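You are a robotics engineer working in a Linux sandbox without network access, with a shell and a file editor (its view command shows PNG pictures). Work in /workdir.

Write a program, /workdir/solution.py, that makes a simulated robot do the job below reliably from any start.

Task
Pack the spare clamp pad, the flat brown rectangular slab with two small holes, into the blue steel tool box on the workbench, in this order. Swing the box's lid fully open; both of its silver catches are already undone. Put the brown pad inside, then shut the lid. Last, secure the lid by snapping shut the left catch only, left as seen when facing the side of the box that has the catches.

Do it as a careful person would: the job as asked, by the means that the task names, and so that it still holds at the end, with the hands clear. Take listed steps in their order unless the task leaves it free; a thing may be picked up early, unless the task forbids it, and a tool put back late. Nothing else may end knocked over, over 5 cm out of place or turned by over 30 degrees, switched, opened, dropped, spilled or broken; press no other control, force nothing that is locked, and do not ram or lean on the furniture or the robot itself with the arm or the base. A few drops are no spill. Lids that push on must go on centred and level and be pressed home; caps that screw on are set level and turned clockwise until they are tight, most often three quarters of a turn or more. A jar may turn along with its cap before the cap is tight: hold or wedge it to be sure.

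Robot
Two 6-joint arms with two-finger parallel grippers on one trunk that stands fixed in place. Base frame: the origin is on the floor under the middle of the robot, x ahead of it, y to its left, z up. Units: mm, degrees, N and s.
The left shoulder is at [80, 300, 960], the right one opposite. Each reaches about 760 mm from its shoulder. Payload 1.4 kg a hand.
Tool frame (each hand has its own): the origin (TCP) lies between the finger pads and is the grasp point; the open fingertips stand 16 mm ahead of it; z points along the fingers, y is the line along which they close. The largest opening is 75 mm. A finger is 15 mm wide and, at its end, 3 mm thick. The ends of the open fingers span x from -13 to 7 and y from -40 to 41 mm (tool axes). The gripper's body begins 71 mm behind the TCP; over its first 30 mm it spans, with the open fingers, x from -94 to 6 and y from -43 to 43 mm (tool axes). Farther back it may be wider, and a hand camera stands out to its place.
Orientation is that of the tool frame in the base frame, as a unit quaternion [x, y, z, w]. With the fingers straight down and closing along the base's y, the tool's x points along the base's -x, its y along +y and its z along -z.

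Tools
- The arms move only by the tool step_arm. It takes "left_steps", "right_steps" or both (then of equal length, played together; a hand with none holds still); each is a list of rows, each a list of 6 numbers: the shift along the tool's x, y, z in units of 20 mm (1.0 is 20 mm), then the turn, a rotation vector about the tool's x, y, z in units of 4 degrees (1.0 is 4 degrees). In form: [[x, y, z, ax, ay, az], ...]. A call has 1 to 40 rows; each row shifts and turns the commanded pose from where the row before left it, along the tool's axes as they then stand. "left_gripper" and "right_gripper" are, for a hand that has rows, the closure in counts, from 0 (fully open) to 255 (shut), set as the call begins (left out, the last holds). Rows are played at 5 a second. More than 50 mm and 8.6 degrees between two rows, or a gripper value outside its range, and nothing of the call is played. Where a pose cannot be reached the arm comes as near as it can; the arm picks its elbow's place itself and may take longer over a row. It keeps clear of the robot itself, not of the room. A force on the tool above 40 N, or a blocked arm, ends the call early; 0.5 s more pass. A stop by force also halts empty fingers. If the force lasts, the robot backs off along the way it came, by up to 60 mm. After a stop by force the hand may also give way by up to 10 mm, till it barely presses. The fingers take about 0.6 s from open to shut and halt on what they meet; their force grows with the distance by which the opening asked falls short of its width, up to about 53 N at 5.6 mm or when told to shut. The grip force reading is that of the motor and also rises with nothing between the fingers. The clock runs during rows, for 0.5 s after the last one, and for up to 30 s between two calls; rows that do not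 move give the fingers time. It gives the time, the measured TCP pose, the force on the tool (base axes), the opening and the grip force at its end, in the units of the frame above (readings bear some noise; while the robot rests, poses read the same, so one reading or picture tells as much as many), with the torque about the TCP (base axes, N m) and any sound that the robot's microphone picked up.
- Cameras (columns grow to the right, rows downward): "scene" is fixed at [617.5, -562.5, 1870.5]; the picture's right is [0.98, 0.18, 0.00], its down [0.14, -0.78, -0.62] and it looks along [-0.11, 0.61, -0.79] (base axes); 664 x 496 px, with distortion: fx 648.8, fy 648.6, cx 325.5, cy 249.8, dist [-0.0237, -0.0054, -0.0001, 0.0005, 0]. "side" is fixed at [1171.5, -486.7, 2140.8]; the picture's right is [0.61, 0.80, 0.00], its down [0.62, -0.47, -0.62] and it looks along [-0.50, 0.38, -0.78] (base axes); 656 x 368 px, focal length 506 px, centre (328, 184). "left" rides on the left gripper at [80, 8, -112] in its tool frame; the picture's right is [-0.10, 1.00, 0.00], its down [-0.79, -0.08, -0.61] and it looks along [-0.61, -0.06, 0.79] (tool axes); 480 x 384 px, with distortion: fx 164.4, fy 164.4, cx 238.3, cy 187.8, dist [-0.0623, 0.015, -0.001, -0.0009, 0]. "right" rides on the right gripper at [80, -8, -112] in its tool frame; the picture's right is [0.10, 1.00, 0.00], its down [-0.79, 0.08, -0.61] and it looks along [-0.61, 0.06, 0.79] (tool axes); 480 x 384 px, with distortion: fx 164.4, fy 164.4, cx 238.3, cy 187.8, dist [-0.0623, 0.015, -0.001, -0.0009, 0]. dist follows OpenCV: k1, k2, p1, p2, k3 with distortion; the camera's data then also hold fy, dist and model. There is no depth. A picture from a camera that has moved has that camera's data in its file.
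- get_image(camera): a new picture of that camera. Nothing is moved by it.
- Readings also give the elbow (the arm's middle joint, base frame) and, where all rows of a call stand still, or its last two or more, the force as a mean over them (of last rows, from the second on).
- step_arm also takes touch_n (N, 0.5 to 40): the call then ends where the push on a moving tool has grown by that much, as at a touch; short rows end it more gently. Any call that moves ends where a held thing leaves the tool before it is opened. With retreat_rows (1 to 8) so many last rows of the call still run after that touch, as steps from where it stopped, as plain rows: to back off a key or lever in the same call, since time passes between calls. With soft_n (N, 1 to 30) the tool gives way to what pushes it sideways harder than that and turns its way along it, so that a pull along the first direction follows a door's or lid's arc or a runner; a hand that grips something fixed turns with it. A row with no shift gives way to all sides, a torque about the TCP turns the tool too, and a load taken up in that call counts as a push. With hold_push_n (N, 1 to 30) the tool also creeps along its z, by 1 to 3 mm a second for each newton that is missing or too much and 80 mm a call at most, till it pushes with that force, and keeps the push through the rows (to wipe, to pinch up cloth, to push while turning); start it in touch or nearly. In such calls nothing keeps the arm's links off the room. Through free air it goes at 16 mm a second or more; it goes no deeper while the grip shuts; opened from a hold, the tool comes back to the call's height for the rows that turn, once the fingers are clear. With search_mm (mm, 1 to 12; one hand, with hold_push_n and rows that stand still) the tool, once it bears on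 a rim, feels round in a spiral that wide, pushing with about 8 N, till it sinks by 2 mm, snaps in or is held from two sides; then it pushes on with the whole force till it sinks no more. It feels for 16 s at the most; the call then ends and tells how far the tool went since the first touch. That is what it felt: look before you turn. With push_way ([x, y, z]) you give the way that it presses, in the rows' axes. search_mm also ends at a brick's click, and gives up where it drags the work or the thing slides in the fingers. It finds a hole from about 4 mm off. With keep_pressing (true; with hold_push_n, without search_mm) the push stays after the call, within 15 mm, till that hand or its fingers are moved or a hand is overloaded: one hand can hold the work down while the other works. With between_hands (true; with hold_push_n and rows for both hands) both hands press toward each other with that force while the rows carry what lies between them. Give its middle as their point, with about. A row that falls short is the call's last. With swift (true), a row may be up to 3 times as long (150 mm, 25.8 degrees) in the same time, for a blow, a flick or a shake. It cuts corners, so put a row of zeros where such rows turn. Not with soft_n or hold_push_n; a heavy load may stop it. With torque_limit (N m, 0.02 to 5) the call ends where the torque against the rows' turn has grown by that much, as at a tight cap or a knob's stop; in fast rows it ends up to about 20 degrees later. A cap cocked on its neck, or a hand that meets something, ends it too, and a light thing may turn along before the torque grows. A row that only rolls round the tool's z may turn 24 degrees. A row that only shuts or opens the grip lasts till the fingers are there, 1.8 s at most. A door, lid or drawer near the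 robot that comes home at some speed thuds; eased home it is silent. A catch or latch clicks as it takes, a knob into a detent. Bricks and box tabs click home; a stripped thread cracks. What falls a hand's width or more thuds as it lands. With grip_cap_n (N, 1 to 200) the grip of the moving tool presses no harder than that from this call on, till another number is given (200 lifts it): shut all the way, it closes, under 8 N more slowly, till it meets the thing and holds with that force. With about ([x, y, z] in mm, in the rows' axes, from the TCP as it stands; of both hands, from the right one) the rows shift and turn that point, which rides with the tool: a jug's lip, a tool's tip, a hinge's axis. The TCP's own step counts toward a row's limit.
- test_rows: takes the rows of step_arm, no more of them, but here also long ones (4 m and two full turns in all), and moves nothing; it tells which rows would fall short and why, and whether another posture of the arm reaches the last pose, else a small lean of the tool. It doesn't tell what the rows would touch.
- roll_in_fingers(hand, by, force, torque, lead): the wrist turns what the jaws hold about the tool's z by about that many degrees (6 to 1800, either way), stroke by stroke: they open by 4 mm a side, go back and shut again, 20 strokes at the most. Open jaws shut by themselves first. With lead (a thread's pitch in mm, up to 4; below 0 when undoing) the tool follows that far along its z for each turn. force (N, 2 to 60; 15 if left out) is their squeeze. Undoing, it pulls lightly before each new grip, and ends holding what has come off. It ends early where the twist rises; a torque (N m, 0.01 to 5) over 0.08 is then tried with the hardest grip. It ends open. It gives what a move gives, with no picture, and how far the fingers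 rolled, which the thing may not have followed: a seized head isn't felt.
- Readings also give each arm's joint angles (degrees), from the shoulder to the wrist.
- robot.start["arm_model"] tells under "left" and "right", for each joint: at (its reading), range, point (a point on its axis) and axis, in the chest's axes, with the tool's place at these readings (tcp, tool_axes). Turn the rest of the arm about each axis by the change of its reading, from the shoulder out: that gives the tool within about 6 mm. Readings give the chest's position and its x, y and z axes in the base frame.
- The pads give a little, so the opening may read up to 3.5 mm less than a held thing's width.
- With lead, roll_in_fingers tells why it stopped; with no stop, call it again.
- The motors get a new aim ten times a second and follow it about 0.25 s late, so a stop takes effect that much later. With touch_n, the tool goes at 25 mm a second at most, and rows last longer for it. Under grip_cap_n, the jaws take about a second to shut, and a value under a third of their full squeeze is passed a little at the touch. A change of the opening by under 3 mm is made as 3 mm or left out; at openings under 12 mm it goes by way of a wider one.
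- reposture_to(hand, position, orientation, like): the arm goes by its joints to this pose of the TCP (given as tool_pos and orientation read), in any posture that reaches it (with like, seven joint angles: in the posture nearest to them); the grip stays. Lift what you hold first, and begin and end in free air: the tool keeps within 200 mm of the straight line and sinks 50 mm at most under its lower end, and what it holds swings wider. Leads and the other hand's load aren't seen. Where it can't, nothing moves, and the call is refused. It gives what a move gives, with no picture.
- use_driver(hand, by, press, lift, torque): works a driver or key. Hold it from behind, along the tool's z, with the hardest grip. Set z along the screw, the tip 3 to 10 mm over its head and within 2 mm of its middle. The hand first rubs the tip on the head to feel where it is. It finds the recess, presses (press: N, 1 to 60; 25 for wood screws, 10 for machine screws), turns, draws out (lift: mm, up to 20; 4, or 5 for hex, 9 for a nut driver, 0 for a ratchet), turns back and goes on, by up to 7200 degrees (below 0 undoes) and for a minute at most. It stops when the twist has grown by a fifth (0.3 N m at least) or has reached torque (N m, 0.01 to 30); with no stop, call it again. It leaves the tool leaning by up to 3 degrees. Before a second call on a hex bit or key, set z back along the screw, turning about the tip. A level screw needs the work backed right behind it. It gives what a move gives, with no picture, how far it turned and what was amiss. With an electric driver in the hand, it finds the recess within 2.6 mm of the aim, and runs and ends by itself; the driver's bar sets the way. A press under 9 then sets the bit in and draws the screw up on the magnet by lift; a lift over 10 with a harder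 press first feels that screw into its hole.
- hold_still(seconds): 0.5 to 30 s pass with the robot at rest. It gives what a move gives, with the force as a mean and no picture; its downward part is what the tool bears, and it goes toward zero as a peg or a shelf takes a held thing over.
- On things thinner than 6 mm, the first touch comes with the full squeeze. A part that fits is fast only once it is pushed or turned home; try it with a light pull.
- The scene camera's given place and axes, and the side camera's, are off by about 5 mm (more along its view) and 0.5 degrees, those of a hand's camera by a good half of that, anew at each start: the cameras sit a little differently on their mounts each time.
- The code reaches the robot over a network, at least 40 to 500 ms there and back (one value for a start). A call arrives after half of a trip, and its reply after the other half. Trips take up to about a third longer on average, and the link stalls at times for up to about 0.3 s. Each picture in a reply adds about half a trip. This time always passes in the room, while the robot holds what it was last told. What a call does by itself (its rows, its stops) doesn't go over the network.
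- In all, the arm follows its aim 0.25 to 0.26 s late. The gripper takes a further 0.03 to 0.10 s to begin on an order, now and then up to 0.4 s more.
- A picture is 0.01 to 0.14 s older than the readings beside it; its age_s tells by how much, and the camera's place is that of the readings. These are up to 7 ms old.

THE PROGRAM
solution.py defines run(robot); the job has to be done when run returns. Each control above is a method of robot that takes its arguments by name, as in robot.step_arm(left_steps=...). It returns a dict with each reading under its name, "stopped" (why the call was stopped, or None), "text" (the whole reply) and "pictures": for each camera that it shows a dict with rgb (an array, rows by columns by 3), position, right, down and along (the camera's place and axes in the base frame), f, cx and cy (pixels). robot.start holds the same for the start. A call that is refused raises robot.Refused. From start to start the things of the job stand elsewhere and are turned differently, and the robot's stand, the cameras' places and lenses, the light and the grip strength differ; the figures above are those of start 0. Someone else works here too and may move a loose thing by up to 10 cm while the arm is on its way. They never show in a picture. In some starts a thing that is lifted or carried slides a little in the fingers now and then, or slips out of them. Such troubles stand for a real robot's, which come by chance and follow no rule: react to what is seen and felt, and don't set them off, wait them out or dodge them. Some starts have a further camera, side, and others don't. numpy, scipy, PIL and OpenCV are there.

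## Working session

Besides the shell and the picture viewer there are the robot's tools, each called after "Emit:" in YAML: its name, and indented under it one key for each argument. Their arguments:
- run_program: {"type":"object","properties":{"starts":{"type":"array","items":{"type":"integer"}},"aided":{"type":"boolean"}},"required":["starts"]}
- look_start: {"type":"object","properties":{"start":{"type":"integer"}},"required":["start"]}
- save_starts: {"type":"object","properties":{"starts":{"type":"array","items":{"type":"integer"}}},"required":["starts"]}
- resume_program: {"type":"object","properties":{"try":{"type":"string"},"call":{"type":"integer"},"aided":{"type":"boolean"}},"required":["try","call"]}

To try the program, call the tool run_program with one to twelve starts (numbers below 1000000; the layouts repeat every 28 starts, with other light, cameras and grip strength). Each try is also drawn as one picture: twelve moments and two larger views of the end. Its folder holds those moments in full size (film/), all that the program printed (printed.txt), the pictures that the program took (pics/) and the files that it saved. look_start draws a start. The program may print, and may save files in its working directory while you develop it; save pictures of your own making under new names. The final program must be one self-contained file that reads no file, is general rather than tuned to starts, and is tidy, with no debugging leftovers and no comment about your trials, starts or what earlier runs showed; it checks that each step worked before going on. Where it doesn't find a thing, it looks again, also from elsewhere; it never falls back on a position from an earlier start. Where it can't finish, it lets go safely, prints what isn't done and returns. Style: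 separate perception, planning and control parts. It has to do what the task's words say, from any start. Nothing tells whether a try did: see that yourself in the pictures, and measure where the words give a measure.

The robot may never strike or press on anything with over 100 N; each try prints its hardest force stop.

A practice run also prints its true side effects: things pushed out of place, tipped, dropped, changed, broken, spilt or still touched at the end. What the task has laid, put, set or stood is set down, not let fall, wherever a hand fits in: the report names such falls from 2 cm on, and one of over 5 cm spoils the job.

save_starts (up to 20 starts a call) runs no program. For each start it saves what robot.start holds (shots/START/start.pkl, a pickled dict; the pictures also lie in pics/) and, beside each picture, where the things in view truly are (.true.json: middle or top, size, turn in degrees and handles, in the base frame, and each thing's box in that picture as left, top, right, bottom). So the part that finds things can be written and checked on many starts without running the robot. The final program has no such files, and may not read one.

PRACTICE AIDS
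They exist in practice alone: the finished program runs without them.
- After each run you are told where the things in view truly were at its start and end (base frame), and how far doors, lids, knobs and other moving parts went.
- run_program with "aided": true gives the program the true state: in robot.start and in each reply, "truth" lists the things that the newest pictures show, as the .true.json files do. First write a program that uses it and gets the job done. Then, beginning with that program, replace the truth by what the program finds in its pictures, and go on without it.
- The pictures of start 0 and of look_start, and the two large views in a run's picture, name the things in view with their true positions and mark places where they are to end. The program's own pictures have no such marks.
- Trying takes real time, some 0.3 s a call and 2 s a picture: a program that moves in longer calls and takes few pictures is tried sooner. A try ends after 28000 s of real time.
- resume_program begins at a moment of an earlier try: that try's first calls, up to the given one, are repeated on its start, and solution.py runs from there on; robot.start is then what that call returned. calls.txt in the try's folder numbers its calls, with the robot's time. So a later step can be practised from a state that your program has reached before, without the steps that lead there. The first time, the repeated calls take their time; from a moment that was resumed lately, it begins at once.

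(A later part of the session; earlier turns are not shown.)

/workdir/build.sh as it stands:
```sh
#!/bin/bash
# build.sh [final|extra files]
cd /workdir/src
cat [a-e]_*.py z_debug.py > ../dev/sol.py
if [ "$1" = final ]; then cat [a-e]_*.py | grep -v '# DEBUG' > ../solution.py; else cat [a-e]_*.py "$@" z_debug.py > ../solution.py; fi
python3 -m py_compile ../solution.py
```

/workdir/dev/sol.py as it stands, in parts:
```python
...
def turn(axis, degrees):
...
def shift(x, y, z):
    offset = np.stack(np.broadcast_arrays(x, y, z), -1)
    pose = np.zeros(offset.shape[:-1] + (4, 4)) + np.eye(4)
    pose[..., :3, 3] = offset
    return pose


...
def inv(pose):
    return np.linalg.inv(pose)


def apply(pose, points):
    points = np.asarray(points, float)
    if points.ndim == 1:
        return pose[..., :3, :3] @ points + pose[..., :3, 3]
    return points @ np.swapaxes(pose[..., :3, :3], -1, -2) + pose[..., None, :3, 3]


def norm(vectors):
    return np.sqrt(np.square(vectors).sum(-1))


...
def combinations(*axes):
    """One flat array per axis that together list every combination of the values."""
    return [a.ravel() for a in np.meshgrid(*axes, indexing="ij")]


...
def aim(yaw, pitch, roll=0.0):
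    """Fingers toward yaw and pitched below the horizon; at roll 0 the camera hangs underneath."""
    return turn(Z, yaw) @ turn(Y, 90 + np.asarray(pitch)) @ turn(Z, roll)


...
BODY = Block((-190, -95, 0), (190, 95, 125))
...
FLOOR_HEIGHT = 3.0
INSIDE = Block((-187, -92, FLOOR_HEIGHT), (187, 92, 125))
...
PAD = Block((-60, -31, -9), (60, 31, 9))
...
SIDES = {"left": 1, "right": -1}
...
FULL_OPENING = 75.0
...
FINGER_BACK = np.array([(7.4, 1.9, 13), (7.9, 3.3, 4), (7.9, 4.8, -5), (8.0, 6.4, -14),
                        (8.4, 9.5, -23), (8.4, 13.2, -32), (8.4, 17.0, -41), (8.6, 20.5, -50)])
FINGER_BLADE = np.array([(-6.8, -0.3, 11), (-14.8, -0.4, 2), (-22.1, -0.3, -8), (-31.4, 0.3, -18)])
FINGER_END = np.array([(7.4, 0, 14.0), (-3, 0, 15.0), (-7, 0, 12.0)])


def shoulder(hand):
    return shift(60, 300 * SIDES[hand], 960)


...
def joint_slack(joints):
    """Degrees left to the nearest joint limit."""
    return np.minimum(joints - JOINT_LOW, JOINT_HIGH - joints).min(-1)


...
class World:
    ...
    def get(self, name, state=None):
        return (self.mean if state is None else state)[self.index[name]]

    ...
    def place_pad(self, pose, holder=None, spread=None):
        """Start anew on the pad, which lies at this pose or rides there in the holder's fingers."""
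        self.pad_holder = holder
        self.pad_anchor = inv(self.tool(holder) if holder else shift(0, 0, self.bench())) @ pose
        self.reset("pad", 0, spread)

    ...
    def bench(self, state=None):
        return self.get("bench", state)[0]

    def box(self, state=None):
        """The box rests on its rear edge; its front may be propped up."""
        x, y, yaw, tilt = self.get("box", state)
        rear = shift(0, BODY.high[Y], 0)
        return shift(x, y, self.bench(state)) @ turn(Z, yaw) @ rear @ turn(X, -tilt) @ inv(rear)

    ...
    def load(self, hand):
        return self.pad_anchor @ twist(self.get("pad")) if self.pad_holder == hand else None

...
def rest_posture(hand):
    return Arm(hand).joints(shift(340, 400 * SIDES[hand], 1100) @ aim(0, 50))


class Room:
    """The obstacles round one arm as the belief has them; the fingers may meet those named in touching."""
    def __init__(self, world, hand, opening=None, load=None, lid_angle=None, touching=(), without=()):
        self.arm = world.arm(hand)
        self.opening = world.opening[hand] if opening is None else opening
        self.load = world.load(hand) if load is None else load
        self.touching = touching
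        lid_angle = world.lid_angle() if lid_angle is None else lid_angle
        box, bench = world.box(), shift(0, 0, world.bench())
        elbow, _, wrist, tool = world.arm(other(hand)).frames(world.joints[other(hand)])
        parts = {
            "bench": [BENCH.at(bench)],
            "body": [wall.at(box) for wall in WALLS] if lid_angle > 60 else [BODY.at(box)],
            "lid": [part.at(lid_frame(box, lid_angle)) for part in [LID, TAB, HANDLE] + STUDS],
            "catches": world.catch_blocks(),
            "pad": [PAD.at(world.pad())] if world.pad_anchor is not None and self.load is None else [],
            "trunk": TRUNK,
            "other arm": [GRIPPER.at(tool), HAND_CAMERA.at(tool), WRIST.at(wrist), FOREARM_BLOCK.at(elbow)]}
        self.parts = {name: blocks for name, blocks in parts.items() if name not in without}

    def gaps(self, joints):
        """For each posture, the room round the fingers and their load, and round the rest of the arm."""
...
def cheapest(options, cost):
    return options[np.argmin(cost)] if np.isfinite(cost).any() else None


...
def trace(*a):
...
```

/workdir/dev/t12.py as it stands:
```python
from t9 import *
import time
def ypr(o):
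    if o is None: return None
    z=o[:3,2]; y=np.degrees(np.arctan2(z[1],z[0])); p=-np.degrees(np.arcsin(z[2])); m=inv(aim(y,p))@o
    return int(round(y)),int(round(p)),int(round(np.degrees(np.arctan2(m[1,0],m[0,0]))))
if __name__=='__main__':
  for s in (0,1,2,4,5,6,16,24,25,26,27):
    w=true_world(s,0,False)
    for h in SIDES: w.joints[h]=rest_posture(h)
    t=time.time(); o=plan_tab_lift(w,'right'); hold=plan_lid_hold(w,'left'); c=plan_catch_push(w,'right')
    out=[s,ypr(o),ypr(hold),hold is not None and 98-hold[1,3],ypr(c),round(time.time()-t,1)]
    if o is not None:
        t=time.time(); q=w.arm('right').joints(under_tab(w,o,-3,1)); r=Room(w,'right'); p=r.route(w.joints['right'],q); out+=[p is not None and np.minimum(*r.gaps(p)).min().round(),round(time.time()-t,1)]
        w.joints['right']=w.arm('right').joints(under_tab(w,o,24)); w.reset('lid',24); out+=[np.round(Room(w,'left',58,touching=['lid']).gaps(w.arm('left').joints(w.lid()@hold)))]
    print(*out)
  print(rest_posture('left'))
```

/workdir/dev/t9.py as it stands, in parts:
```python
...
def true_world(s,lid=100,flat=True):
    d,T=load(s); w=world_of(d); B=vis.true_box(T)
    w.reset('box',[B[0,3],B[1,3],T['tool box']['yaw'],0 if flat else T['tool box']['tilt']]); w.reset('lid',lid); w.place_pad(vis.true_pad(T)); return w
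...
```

```bash
cd /workdir && cat > src/c_planning2.py <<'EOF'


# ======================================================================================
# Planning: getting the pad into the box
# ======================================================================================

HOVER = shift(0, 0, 45)
HALF_TURN = turn(Z, 180)


def pad_grasp(pitch, along):
    """The tool in the pad's frame: fingers across its width, their tips just above what it lies on."""
    tools = aim(0, pitch)
    return shift(along, 0, PAD.low[Z] + 2.5 - apply(tools, FINGER_END)[..., Z].min(-1)) @ tools


GRASP_PITCH, GRASP_ALONG = combinations((43, 50, 60, 75, 90, 105, 116), (-45, -22, 0, 22, 42))
GRASPS = pad_grasp(GRASP_PITCH, GRASP_ALONG)


def pad_overlap(world, pads):
    """How far the pad reaches under the box's front; negative where it lies clear of the box."""
    corners = apply(inv(world.box()) @ pads, PAD.corners())
    return np.minimum.reduce([corners[..., Y].max(-1) - BODY.low[Y], BODY.high[Y] - corners[..., Y].min(-1),
                              corners[..., X].max(-1) - BODY.low[X], BODY.high[X] - corners[..., X].min(-1)])


def grasp_costs(world, hand, pads):
    """The cost of each grasp (last axis) on a pad at each pose, as given and turned end for end."""
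    tools = (np.stack([pads, pads @ HALF_TURN], -3)[..., None, :, :] @ GRASPS).reshape(-1, 4, 4)
    cost = Room(world, hand, FULL_OPENING, without=["pad"]).cost(np.stack([tools, HOVER @ tools], 1))
    return cost.reshape(pads.shape[:-2] + (2, len(GRASPS))) + (GRASP_ALONG / 45) ** 2


def plan_stowing(world, hand, load):
    """The cost and the tool pose for laying the held pad on the box's floor as flat as the arm allows."""
    room, random = Room(world, hand, FULL_OPENING, load, without=["other arm"]), np.random.default_rng(0)
    low, high = np.array([-150, -50, -180, -35, -35]), np.array([60, 50, 180, 35, 35])

    def rate(options):
        x, y, yaw, pitch, roll = options.T
        pads = turn(Z, yaw) @ turn(Y, pitch) @ turn(X, roll)
        height = np.abs(pads[:, Z, :3]) @ PAD.high
        pads = shift(x, y, FLOOR_HEIGHT + height) @ pads
        tools = world.box() @ pads @ inv(load)
        joints = room.arm.joints(tools)
        slack = joint_slack(joints)
        wall_gap = (INSIDE.high[:2] - np.abs(apply(pads, PAD.corners())[..., :2])).min((1, 2))
        cost = height - PAD.high[Z] + 6 * np.maximum(0, 5 - slack) + 0.08 * np.maximum(0, 20 - wall_gap) ** 2
        near = cost < 90
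        cost[~near] += 1000
        if near.any():
            tips, arm = room.gaps(joints[near])
            cost[near] += 5 * np.maximum(0, -tips) + 0.03 * np.maximum(0, 22 - arm) ** 2 + 5 * np.maximum(0, 7 - arm)
        return cost, tools

    options = random.uniform(low, high, (20000, 5))
    options[:, 3:] *= random.uniform(0, 1, (len(options), 1))
    for spread in 0.8 ** np.arange(9):
        elite = options[np.argsort(rate(options)[0])[:25]]
        children = np.repeat(elite, 14, 0) + spread * random.normal(0, (12, 8, 10, 5, 5), (25 * 14, 5))
        options = np.vstack([elite, np.clip(children, low, high)])
    cost, tools = rate(options)
    return cost.min(), tools[cost.argmin()]


class PadPlanner:
    """Chooses the next move that brings the pad nearer to lying in the box.

    Only a low, outstretched grasp reaches the box's floor, and often only with one of the hands.
    So the pad may first have to be relaid where that hand can take it, or nudged till any hand can.
    """

    def __init__(self, world, is_bare_bench):
        self.world, self.is_bare_bench = world, is_bare_bench
        low_grasps = np.flatnonzero((GRASP_PITCH <= 50) & (np.abs(GRASP_ALONG) < 30))
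        costs = {hand: np.full(len(GRASPS), np.inf) for hand in SIDES}
        for hand, grasp in itertools.product(SIDES, low_grasps):
            costs[hand][grasp] = plan_stowing(world, hand, inv(GRASPS[grasp]))[0]
        least = min(cost.min() for cost in costs.values())
        self.stow_costs = {hand: np.where(cost < least + 7, (cost - least) / 4, np.inf)
                           for hand, cost in costs.items()}
        trace("stow costs", *[costs[hand][low_grasps] for hand in SIDES])  # DEBUG

    def _final_costs(self, pads):
        return np.min([(grasp_costs(self.world, hand, pads) + self.stow_costs[hand]).min((-1, -2))
                       for hand in SIDES], 0)

    def _spots(self):
        """Poses in front of the box at which the pad could lie."""
        x, y, yaw = combinations(np.arange(-130, -20, 25), np.arange(-335, -150, 30), np.arange(-90, 90, 15))
        box_x, box_y, box_yaw, _ = self.world.get("box")
        spots = shift(box_x, box_y, self.world.bench()) @ turn(Z, box_yaw) @ shift(x, y, PAD.high[Z]) @ turn(Z, yaw)
        return spots[(pad_overlap(self.world, spots) < -30) & self._on_bench(spots)]

    def _on_bench(self, pads):
        x, y = combinations(np.linspace(-60, 60, 9), np.linspace(-40, 40, 5))
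        return self.is_bare_bench(apply(pads, np.c_[x, y, np.full(len(x), PAD.low[Z])])).mean(-1) > 0.88

    @staticmethod
    def _distances(a, b):
        """How far apart each pad pose of a is from each of b, counting the travel of its ends."""
        aligned = np.abs(a[:, :3, X] @ b[:, :3, X].T).clip(0, 1)
        return norm(a[:, None, :3, 3] - b[None, :, :3, 3]) + 2 * np.degrees(np.arccos(aligned))

    def next_move(self):
        """One of ("stow", hand, grasp), ("relay", hand, grasp, spot), ("nudge", hand, tools), or None."""
        pad = self.world.pad()
        either_way = np.array([np.eye(4), HALF_TURN])[:, None] @ GRASPS
        here = {hand: grasp_costs(self.world, hand, pad) for hand in SIDES}
        hand = min(SIDES, key=lambda name: (here[name] + self.stow_costs[name]).min())
        grasp = cheapest(either_way.reshape(-1, 4, 4), (here[hand] + self.stow_costs[hand]).ravel())
        if grasp is not None:
            return "stow", hand, grasp
        spots = self._spots()
        finals = self._final_costs(spots) if len(spots) else np.zeros(0)
        trace("spots", len(spots), np.isfinite(finals).sum())  # DEBUG
        if not np.isfinite(finals).any():
            return None

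        def remoteness(pads):
            return (self._distances(pads, spots) / 100 + finals).min(1)

        worth = np.minimum(finals, 6 + remoteness(spots)) + self._distances(pad[None], spots)[0] / 300
        relays = []
        for hand in (name for name in SIDES if np.isfinite(here[name]).any()):
            cost = here[hand][:, None, None] + grasp_costs(self.world, hand, spots) + worth[:, None, None]
            way, spot, way_there, grasp = np.unravel_index(cost.argmin(), cost.shape)
            if np.isfinite(finals[spot]) or remoteness(spots)[spot] < remoteness(pad[None])[0] - 0.2:
                target = spots[spot] @ turn(Z, 180 * (way + way_there))
                relays.append((cost.min(), ("relay", hand, either_way[way, grasp], target)))
        moves = [move for move in relays if np.isfinite(move[0])] or self._nudges(pad, remoteness)
        return min(moves, key=lambda move: move[0])[1] if moves else None

    def _nudges(self, pad, remoteness):
        """For each hand the best push with a fingertip. Pushed square to a side, the pad turns about a fixed point."""
        gyration = 36.0
        contacts = [(PAD.high[Y], side, offset) for side in (90, 270) for offset in (-50, -28, -10, 10, 28, 50)]
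        contacts += [(PAD.high[X], side, offset) for side in (0, 180) for offset in (-20, -6, 6, 20)]
        tracks, outcomes = [], []
        for (half, side, offset), length in itertools.product(contacts, (14, 24, 38, 55, 75)):
            face = turn(Z, side) @ shift(-half, offset, 0)
            pivot = turn(Z, side) @ shift(0, -gyration ** 2 / offset, 0)
            turns = -np.degrees(np.linspace(0, length, 4) / (offset + gyration ** 2 / offset))
            pads = pad @ pivot @ turn(Z, turns) @ inv(pivot)
            tracks.append([pad @ face @ shift(-9, 0, 0), *(pads @ face)])
            outcomes.append(pads[-1])
        tracks, outcomes = np.array(tracks), np.array(outcomes)
        pinned = pad_overlap(self.world, pad) > 3
        fine = self._on_bench(outcomes) & (pad_overlap(self.world, outcomes) < 0)
        if pinned:
            fine = norm(outcomes[:, :3, 3] - pad[:3, 3]) < 20
        tracks, outcomes = tracks[fine], outcomes[fine]
        if not fine.any():
            return []
        graspable = np.min([grasp_costs(self.world, hand, outcomes).min((-1, -2)) for hand in SIDES], 0)
        worth = np.minimum(graspable, 5) + remoteness(outcomes)
        moves = []
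        for hand in SIDES:
            tools = pushing_tools(hand, tracks)
            room = Room(self.world, hand, 0, without=["pad"])
            cost = room.cost(tools.reshape(-1, *tools.shape[2:])[:, [0, 1, -1]]).reshape(tools.shape[:2]) + worth
            if np.isfinite(cost).any():
                moves.append((cost.min(), ("nudge", hand, tools[np.unravel_index(cost.argmin(), cost.shape)])))
        return moves


def pushing_tools(hand, tracks):
    """For several leans of the hand, the tool poses that lead its shut fingertips along each track.

    A track is a row of frames on the pad's side with x pointing into it; the first pose returned hovers above.
    """
    x, y, _ = tracks[0, 0, :3, 3] - shoulder(hand)[:3, 3]
    leans = [(aside, pitch, 0) for aside in (-35, 0, 35) for pitch in (50, 62, 75)] + [(0, 35, -80), (0, 35, 80)]
    options = []
    for aside, pitch, roll in leans:
        lean = aim(np.degrees(np.arctan2(y, x)) + aside, pitch, roll)
        outline = apply(lean, SHUT_FINGERTIPS)
        bottom = outline[:, Z].min()
        outline = outline[outline[:, Z] < bottom + 14] * [1, 1, 0]
        leading = outline[(tracks[..., :3, X] @ outline.T).argmax(-1)]
        tools = shift(*np.moveaxis(tracks[..., :3, 3] - leading + [0, 0, PAD.low[Z] + 4 - bottom], -1, 0)) @ lean
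        options.append(np.concatenate([HOVER @ tools[:, :1], tools], 1))
    return np.array(options)
EOF
python3 - <<'EOF'
p='/workdir/src/a_model.py'; s=open(p).read()
s=s.replace("""(-7, 0, 12.0)])
""","""(-7, 0, 12.0)])
SHUT_FINGERTIPS = np.vstack([FINGER_END, FINGER_BLADE, FINGER_BACK, FINGER_BACK * [1, -1, 1]])
""")
open(p,'w').write(s)
EOF
./build.sh; cd dev; cat > t13.py <<'EOF'
from t12 import *
def show(P): return (*(P[:2,3]).round().astype(int).tolist(),int((np.degrees(np.arctan2(P[1,0],P[0,0]))+90)%180-90))
def simulate(w,pl):
    out=[]
    for k in range(6):
        m=pl.next_move()
        if m is None: out+=['NONE']; break
        out+=['>',m[0],m[1][0]]
        if m[0]!='nudge': out+=[ypr(m[2])[1] if abs(ypr(m[2])[2])<90 else 180-ypr(m[2])[1],int(abs(m[2][0,3]))]
        if m[0]=='stow': break
        if m[0]=='relay': w.place_pad(m[3])
        else: w.place_pad(OUT[0][np.argmin(norm(OUT[1][:,-1,:2,3]-m[2][-1,:2,3])+norm(OUT[1][:,-1,:2,3]-OUT[1][:,0,:2,3]-m[2][-1,:2,3]+m[2][1,:2,3])*5)])
        out+=[show(w.pad())]
    return out
import sol
OUT=[0,0]; _pt=sol.pushing_tools
def pt(h,tr): OUT[1]=tr; OUT[0]=tr[:,-1]@inv(tr[:,1])@W.pad(); return _pt(h,tr)
sol.pushing_tools=pt
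if __name__=='__main__':
  for s in map(int,sys.argv[1:]):
    W=w=true_world(s,100,False); t=time.time()
    for h in SIDES: w.joints[h]=rest_posture(h)
    pl=PadPlanner(w,lambda P:P[...,0]>w.get('box')[0]-195); c=LINES[-1].split('costs')[1]; t1=time.time()-t
    print(s,show(w.pad()),*simulate(w,pl),'|',[int(min(map(float,x.strip(' []').split()))) for x in c.split('] [')],round(t1),round(time.time()-t),flush=True)
EOF
(python3 t13.py $(seq 0 13) > /tmp/a 2>&1 & python3 t13.py $(seq 14 27) >/tmp/b 2>&1; wait; cat /tmp/a /tmp/b)
```

```text
0 (582, -142, -1) NONE | [2, 11] 15 16
1 (559, 79, -28) > nudge r (555, 46, 14) > stow l 50 22 | [0, 154] 10 11
2 (483, -219, -89) > relay r 50 0 (525, -104, -30) > stow l 50 22 | [0, 72] 9 11
3 (622, -179, 44) NONE | [2, 11] 13 13
4 (530, 130, 52) > stow l 43 0 | [0, 155] 12 12
5 (495, -129, -58) > nudge r (468, -152, -42) > stow l 50 22 | [0, 8] 18 22
6 (567, -161, 47) > relay r 50 45 (570, -222, 44) > stow r 43 22 | [18, 19] 8 9
7 (587, -255, -9) NONE | [2, 11] 15 16
8 (608, -66, 21) > relay r 50 0 (525, -74, -15) > stow l 50 22 | [0, 72] 15 16
9 (518, -153, 67) NONE | [2, 11] 16 16
10 (520, -228, -62) > relay r 50 0 (475, -154, -45) > stow l 50 22 | [0, 8] 14 16
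11 (613, -180, 71) NONE | [2, 11] 10 11
12 (540, -194, 88) > relay r 43 42 (475, -154, -45) > stow l 50 22 | [0, 8] 15 17
13 (606, -76, 6) > relay r 50 0 (525, -74, -15) > stow l 50 22 | [0, 72] 18 19
14 (479, -203, 56) > relay r 50 0 (475, -154, -45) > stow l 50 22 | [0, 8] 19 21
15 (614, -207, 29) NONE | [2, 11] 9 9
16 (458, -248, -51) > stow r 43 0 | [0, 0] 11 11
17 (518, -171, -70) > nudge r (479, -132, -19) > stow l 50 22 | [0, 8] 17 19
18 (562, -209, -4) > relay r 50 0 (525, -74, -15) > stow l 50 22 | [0, 72] 13 14
19 (513, -162, 56) NONE | [2, 11] 14 14
20 (466, -232, -41) > stow r 43 0 | [0, 0] 19 19
21 (539, -179, 71) > relay r 50 0 (525, -104, -30) > stow l 50 22 | [0, 72] 16 17
22 (526, -224, 34) NONE | [2, 11] 16 16
23 (581, -38, -2) > relay r 43 22 (525, -74, -15) > stow l 50 22 | [0, 72] 12 13
24 (539, -120, 16) > nudge r (552, -117, 12) > nudge r (569, -110, 28) > nudge r (567, -106, 18) > nudge r (577, -102, 27) > nudge r (575, -97, 16) > nudge r (585, -93, 26) | [5, 7] 9 15
25 (656, -113, 23) NONE | [7, 75] 9 10
26 (608, -248, 16) > stow r 43 0 | [24, 0] 13 13
27 (563, -167, -71) > nudge r (524, -127, -20) > stow l 43 22 | [0, 20] 14 15
```

```bash
cd /workdir/dev; cat > t14.py <<'EOF'
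from t13 import *
print([(s,int(T['tool box']['centre'][0]),int(T['marker pen']['centre'][0]-220)) for s in range(28) for T in [load(s)[1]] if 'marker pen' in T and T['tool box']['centre'][0]-T['marker pen']['centre'][0]!=-15])
for s in (25,0):
    w=true_world(s,100,False)
    for h in SIDES: w.joints[h]=rest_posture(h)
    bx,by=w.get('box')[:2]
    print(s,[round(plan_stowing(w,'left',inv(pad_grasp(p,a)))[0]) for p in (43,50) for a in (-45,-22)])
    for al in (-45,-22):
      for y in np.arange(-260,-130,15):
        row=[]
        for x in np.arange(-175,-80,15):
            yaw=np.arange(-90,90,10); P=shift(bx+x,by+y,909)@turn(Z,yaw); c=grasp_costs(w,'left',P)[...,(GRASP_PITCH<=50)&(GRASP_ALONG==al)].min((1,2))
            ok=np.isfinite(c)&(pad_overlap(w,P)<-12); row.append('%4d..%3d'%(yaw[ok][0],yaw[ok][-1]) if ok.any() else '    -    ')
        print(al,y,*row)
EOF
python3 t14.py
```

```text
[(4, 604, 400), (6, 704, 500)]
25 [9, 8, 16, 15]
-45 -260  -60..-30  -50..-40     -         -         -         -         -    
-45 -245  -60..-20  -60..-30  -50..-30     -         -         -         -    
-45 -230  -50..-10  -50..-20  -40..-20  -40..-30     -         -         -    
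-45 -215  -40..-10  -30..-10  -30..-20  -20..-20     -         -         -    
-45 -200  -30..-10  -20..-10  -10..-10     -         -         -         -    
-45 -185  -30..  0  -20..  0     -         -         -         -         -    
-45 -170  -10..  0  -10..  0    0..  0     -         -         -         -    
-45 -155    0.. 10     -         -         -         -         -         -    
-45 -140     -         -         -         -         -         -         -    
-22 -260     -         -         -         -         -         -         -    
-22 -245  -50..-40     -         -         -         -         -         -    
-22 -230  -60..-30  -50..-40     -         -         -         -         -    
-22 -215  -50..-20  -40..-20  -40..-40     -         -         -         -    
-22 -200  -30..-10  -20..-20     -         -         -         -         -    
-22 -185  -10..-10     -         -         -         -         -         -    
-22 -170  -10..  0     -         -         -         -         -         -    
-22 -155     -         -         -         -         -         -         -    
-22 -140     -         -         -         -         -         -         -    
0 [3, 3, 10, 10]
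-45 -260  -70..-40  -60..-40     -         -         -         -         -    
-45 -245  -60..-30  -60..-30  -50..-40     -         -         -         -    
-45 -230  -60..-20  -50..-30  -40..-30  -40..-40     -         -         -    
-45 -215  -40..-20  -30..-20  -30..-20     -         -         -         -    
-45 -200  -30..-10  -20..-10     -         -         -         -         -    
-45 -185  -30..-10  -20..-10     -         -         -         -         -    
-45 -170  -10..  0  -10..  0     -         -         -         -         -    
-45 -155    0..  0     -         -         -         -         -         -    
-45 -140     -         -         -         -         -         -         -    
-22 -260     -         -         -         -         -         -         -    
-22 -245  -50..-50     -         -         -         -         -         -    
-22 -230  -70..-30  -50..-40     -         -         -         -         -    
-22 -215  -50..-20  -40..-30  -40..-40     -         -         -         -    
-22 -200  -30..-20  -20..-20     -         -         -         -         -    
-22 -185  -10..-10     -         -         -         -         -         -    
-22 -170  -10..-10     -         -         -         -         -         -    
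-22 -155     -         -         -         -         -         -         -    
-22 -140     -         -         -         -         -         -         -    
```

```bash
cd /workdir; ls; ls src dev; cat build.sh; wc -l src/*; cat src/a_model.py
```

```text
__pycache__
build.sh
dev
pics
runs
shots
solution.py
src
start0
view
dev:
calib.pkl
common.py
kin.py
p1.py
p2.py
probe_head.py
show.py
sol.py
t1.py
t10.py
t11.py
t12.py
t13.py
t14.py
t2.py
t3.py
t4.py
t5.py
t6.py
t7.py
t8.py
t9.py
tr.sh
vis.py

src:
a_model.py
b_perception.py
c_planning.py
c_planning2.py
d_control.py
p3.py
p4.py
z_debug.py
#!/bin/bash
# build.sh [final|extra files]
cd /workdir/src
cat [a-e]_*.py z_debug.py > ../dev/sol.py
if [ "$1" = final ]; then cat [a-e]_*.py | grep -v '# DEBUG' > ../solution.py; else cat [a-e]_*.py "$@" z_debug.py > ../solution.py; fi
python3 -m py_compile ../solution.py
  270 src/a_model.py
  499 src/b_perception.py
  161 src/c_planning.py
  184 src/c_planning2.py
  157 src/d_control.py
   36 src/p3.py
   23 src/p4.py
   48 src/z_debug.py
 1378 total
"""Pack the spare clamp pad into the blue tool box, shut the lid and snap the left catch.

Parts: models (frames, arms, shapes), perception, planning, control and the job itself.
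Units are mm and degrees. A pose is a 4 x 4 matrix; most helpers also take stacks of them.
"""
import itertools

import cv2
import numpy as np
from scipy.spatial.transform import Rotation

# ======================================================================================
# Models: frames
# ======================================================================================

X, Y, Z = 0, 1, 2


def turn(axis, degrees):
    angle = np.radians(degrees)
    i, j = (axis + 1) % 3, (axis + 2) % 3
    pose = np.zeros(np.shape(angle) + (4, 4))
    pose[..., axis, axis] = pose[..., 3, 3] = 1
    pose[..., i, i] = pose[..., j, j] = np.cos(angle)
    pose[..., j, i] = np.sin(angle)
    pose[..., i, j] = -np.sin(angle)
    return pose


def shift(x, y, z):
    offset = np.stack(np.broadcast_arrays(x, y, z), -1)
    pose = np.zeros(offset.shape[:-1] + (4, 4)) + np.eye(4)
    pose[..., :3, 3] = offset
    return pose


def make_pose(rotation, position):
    pose = shift(*position)
    pose[:3, :3] = rotation.as_matrix()
    return pose


def twist(vector):
    """The pose for a shift and a rotation vector."""
    return make_pose(Rotation.from_rotvec(vector[3:], degrees=True), vector[:3])


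def untwist(pose):
    return np.r_[pose[:3, 3], Rotation.from_matrix(pose[:3, :3]).as_rotvec(degrees=True)]


def inv(pose):
    return np.linalg.inv(pose)


def apply(pose, points):
    points = np.asarray(points, float)
    if points.ndim == 1:
        return pose[..., :3, :3] @ points + pose[..., :3, 3]
    return points @ np.swapaxes(pose[..., :3, :3], -1, -2) + pose[..., None, :3, 3]


def norm(vectors):
    return np.sqrt(np.square(vectors).sum(-1))


def ramp(value, low, high):
    return np.clip((value - low) / (high - low), 0, 1)


def combinations(*axes):
    """One flat array per axis that together list every combination of the values."""
    return [a.ravel() for a in np.meshgrid(*axes, indexing="ij")]


def line(start, end, mm=8.0, degrees=3.0):
    """Poses along the straight way from start (left out) to end."""
    way = untwist(inv(start) @ end)
    count = int(np.ceil(max(norm(way[:3]) / mm, norm(way[3:]) / degrees, 1)))
    return np.array([start @ twist(way * (i + 1) / count) for i in range(count)])


def aim(yaw, pitch, roll=0.0):
    """Fingers toward yaw and pitched below the horizon; at roll 0 the camera hangs underneath."""
    return turn(Z, yaw) @ turn(Y, 90 + np.asarray(pitch)) @ turn(Z, roll)


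class Block:
    """A cuboid given by two opposite corners in a frame."""

    def __init__(self, low, high, pose=np.eye(4)):
        self.low, self.high, self.pose = np.array(low, float), np.array(high, float), pose

    def at(self, pose):
        return Block(self.low, self.high, pose @ self.pose)

    def grown(self, margin):
        return Block(self.low - margin, self.high + margin, self.pose)

    def corners(self):
        return apply(self.pose, list(itertools.product(*zip(self.low, self.high))))

    def distance(self, points):
        local = apply(inv(self.pose), points)
        return norm(local - np.clip(local, self.low, self.high))

    def entry(self, eye, rays):
        """The multiple of each ray at which it enters the block; infinite for a miss."""
        origin = apply(inv(self.pose), eye)
        along = rays @ self.pose[:3, :3] + 1e-12
        a, b = (self.low - origin) / along, (self.high - origin) / along
        first, last = np.minimum(a, b).max(-1), np.maximum(a, b).min(-1)
        return np.where((first < last) & (first > 0), first, np.inf)

    def edges(self):
        """Each edge's two ends and the normals of its two faces, in the block's frame."""
        bounds = np.array([self.low, self.high])
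        for axis, i, j in itertools.product(range(3), range(2), range(2)):
            u, v = (axis + 1) % 3, (axis + 2) % 3
            ends = bounds.copy()
            ends[:, u], ends[:, v] = bounds[i, u], bounds[j, v]
            yield ends, np.eye(3)[[u, v]] * [[2 * i - 1], [2 * j - 1]]


# ======================================================================================
# Models: the things
# ======================================================================================

BENCH_HEIGHT = 900.0
BENCH = Block((330, -1500, -400), (1500, 1500, 0))

# Box frame: origin in the middle of the bottom, y from the catches to the hinge, z up.
# Facing the catches, x runs to the right. The lid's parts are given as they lie when it is shut.
BODY = Block((-190, -95, 0), (190, 95, 125))
LID = Block((-190, -95, 125), (190, 95, 155))
SHUT_BOX = Block(BODY.low, LID.high)
FLOOR_HEIGHT = 3.0
INSIDE = Block((-187, -92, FLOOR_HEIGHT), (187, 92, 125))
WALLS = [Block((-190, -95, 0), (190, -92, 125)), Block((-190, 92, 0), (190, 95, 125)),
         Block((-190, -95, 0), (-187, 95, 125)), Block((187, -95, 0), (190, 95, 125))]
TAB = Block((-35, -117, 140), (35, -95, 146))
HANDLE = Block((-67, -9, 155), (67, 9, 189))
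STUDS = [Block((x - 4, -110, 131), (x + 4, -95, 141)) for x in (-110, 110)]
HINGE = shift(0, 98, 124)
LID_OPEN = 100.0

# Catch frame: origin at the pivot; the lever points along z and stands upright when it is shut.
CATCH_PIVOT = shift(-110, -95, 89)
CATCH_FIN = Block((-17, -26, 8), (-7, -3, 60))
CATCH_PARTS = [CATCH_FIN, Block((-14, -10, -7), (8, 0, 7)), Block((-8, -10, 52), (8, -3, 60))]
CATCH_OPEN = 80.0
MIRROR = np.diag([-1.0, 1, 1, 1])

PAD = Block((-60, -31, -9), (60, 31, 9))
PAD_WIDTH = 62.0


def lid_frame(box, angle):
    return box @ HINGE @ turn(X, -np.asarray(angle)) @ inv(HINGE)


def catch_frame(box, angle):
    """Frame of the left catch; give box @ MIRROR for the right one."""
    return box @ CATCH_PIVOT @ turn(Y, -np.asarray(angle))


# ======================================================================================
# Models: the arms
# ======================================================================================

SIDES = {"left": 1, "right": -1}
UPPER_ARM, FOREARM, FOREARM_BEND, WRIST_LINK = 264.0, 252.3, 13.76, 74.0
WRIST_TO_TCP = shift(43.8, 0, 166.5)
JOINT_LOW = np.array([-100.0, -70, 28, -84, 14, -113])
JOINT_HIGH = np.array([100.0, 110, 165, 84, 166, 113])
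FULL_OPENING = 75.0
TRUNK = [Block((-150, -420, 0), (130, 420, 975)), Block((-100, -60, 0), (60, 60, 2000))]
GRIPPER, HAND_CAMERA = Block((-100, -50, -100), (10, 50, 16)), Block((0, -28, -141), (107, 28, -101))
WRIST, FOREARM_BLOCK = Block((-102, -44, -80), (40, 44, 70)), Block((-97, -45, -48), (45, 45, FOREARM + 40))

# Finger outline in the tool frame as rows of (x, distance from the gripping face, z).
FINGER_BACK = np.array([(7.4, 1.9, 13), (7.9, 3.3, 4), (7.9, 4.8, -5), (8.0, 6.4, -14),
                        (8.4, 9.5, -23), (8.4, 13.2, -32), (8.4, 17.0, -41), (8.6, 20.5, -50)])
FINGER_BLADE = np.array([(-6.8, -0.3, 11), (-14.8, -0.4, 2), (-22.1, -0.3, -8), (-31.4, 0.3, -18)])
FINGER_END = np.array([(7.4, 0, 14.0), (-3, 0, 15.0), (-7, 0, 12.0)])
SHUT_FINGERTIPS = np.vstack([FINGER_END, FINGER_BLADE, FINGER_BACK, FINGER_BACK * [1, -1, 1]])


def shoulder(hand):
    return shift(60, 300 * SIDES[hand], 960)


def camera_mount(hand):
    s = SIDES[hand]
    axes = [[-0.0978 * s, -0.787, -0.6091], [0.9952, -0.0773 * s, -0.0599 * s], [0, -0.612, 0.7908]]
    return make_pose(Rotation.from_matrix(axes), (80, 8 * s, -112))


class Arm:
    """Kinematics of one arm; offsets and base_error say how it differs from its readings."""

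    def __init__(self, hand, offsets=np.zeros(6), base_error=np.zeros(6)):
        self.side, self.offsets = SIDES[hand], offsets
        self.base = shoulder(hand) @ twist(base_error)

    def frames(self, joints):
        """Poses of the elbow, the two wrist joints and the tool."""
        q = np.moveaxis(joints + self.offsets, -1, 0)
        elbow = (self.base @ turn(Z, -self.side * q[0]) @ shift(20, 0, 0) @ turn(Y, q[1])
                 @ shift(0, 0, UPPER_ARM) @ turn(Y, q[2] - FOREARM_BEND))
        pitch = elbow @ shift(0, 0, FOREARM) @ turn(Y, q[3] + FOREARM_BEND)
        wrist = pitch @ shift(0, 0, WRIST_LINK)
        tool = wrist @ turn(X, self.side * (90 - q[4])) @ turn(Z, -self.side * q[5]) @ WRIST_TO_TCP
        return elbow, pitch, wrist, tool

    def tool(self, joints):
        return self.frames(joints)[-1]

    def joints(self, tool):
        """Joint readings for a tool pose; out of reach, they lie outside the joints' limits."""
        wrist = inv(self.base) @ tool @ inv(WRIST_TO_TCP)
        x, y, z = np.moveaxis(wrist[..., :3, 3], -1, 0)
        swing = np.arctan2(y, x)
        m = turn(Z, -np.degrees(swing)) @ wrist
        pitch = (np.arctan2(m[..., 0, 2], m[..., 2, 2]) + 1) % (2 * np.pi) - 1
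        yaw = -np.arcsin(np.clip(m[..., 1, 2], -1, 1))
        roll = np.arctan2(m[..., 1, 0], m[..., 1, 1])
        out, up = np.hypot(x, y) - 20 - WRIST_LINK * np.sin(pitch), z - WRIST_LINK * np.cos(pitch)
        cosine = (out ** 2 + up ** 2 - UPPER_ARM ** 2 - FOREARM ** 2) / (2 * UPPER_ARM * FOREARM)
        bend = np.arccos(np.clip(cosine, -1, 1))
        lean = np.arctan2(out, up) - np.arctan2(FOREARM * np.sin(bend), UPPER_ARM + FOREARM * np.cos(bend))
        q = np.stack([-self.side * swing, lean, bend, pitch - lean - bend,
                      -self.side * yaw, -self.side * roll], -1)
        return np.degrees(q) + [0, 0, FOREARM_BEND, -FOREARM_BEND, 90, 0] - self.offsets


def joint_slack(joints):
    """Degrees left to the nearest joint limit."""
    return np.minimum(joints - JOINT_LOW, JOINT_HIGH - joints).min(-1)


def finger_balls(opening):
    """Rows of (x, y, z, radius) in the tool frame that cover both fingers."""
    slices = [(12, -7, 2), (6, -12, 2), (-1, -17, 2.5), (-9, -24, 3), (-19, -33, 4.5),
              (-31, -45, 7), (-44, -62, 10), (-59, -95, 13)]
    return np.array([(x, side * (opening / 2 + r - 0.5), z, r) for z, reach, r in slices for side in (-1, 1)
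                     for x in np.linspace(reach + r, 8.5 - r, int((8 - reach) / (1.6 * r + 5)) + 1)])


HAND_BALLS = np.array(
    [(x, y, -81, 18) for x in (-82, -57, -31, -6) for y in (-31, 0, 31)]
    + [(-44, 0, z, 33) for z in (-108, -135, -166)] + [(-82, 0, -100, 16)]
    + [(x, 0, -123, 11) for x in (0, 20, 40, 60)] + [(87, y, -121, 20) for y in (-8, 8)], float)
FOREARM_BALLS = np.array([(0, 0, 0, 48)] + [(-55 * (1 - t), 0, FOREARM * t, 42)
                                            for t in np.linspace(0.1, 1, 7)])
WRIST_BALLS = np.array([(-58, 0, 0, 44), (-52, 0, -38, 38), (0, 0, -37, 40)], float)
PAD_BALLS = np.array([(x, y, 0, 10) for x in np.linspace(-53, 53, 7) for y in (-24, -8, 8, 24)
                      if abs(x) > 50 or abs(y) > 20])


def arm_balls(arm, joints, opening, load=None):
    """Centres and radii of balls that cover an arm; load is the held pad's pose in the tool frame."""
    elbow, _, wrist, tool = arm.frames(joints)
    groups = [(tool, finger_balls(opening)), (tool, HAND_BALLS), (wrist, WRIST_BALLS), (elbow, FOREARM_BALLS)]
    if load is not None:
        groups.append((tool @ load, PAD_BALLS))
    return (np.concatenate([apply(frame, balls[:, :3]) for frame, balls in groups], -2),
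            np.concatenate([balls[:, 3] for _, balls in groups]))
```

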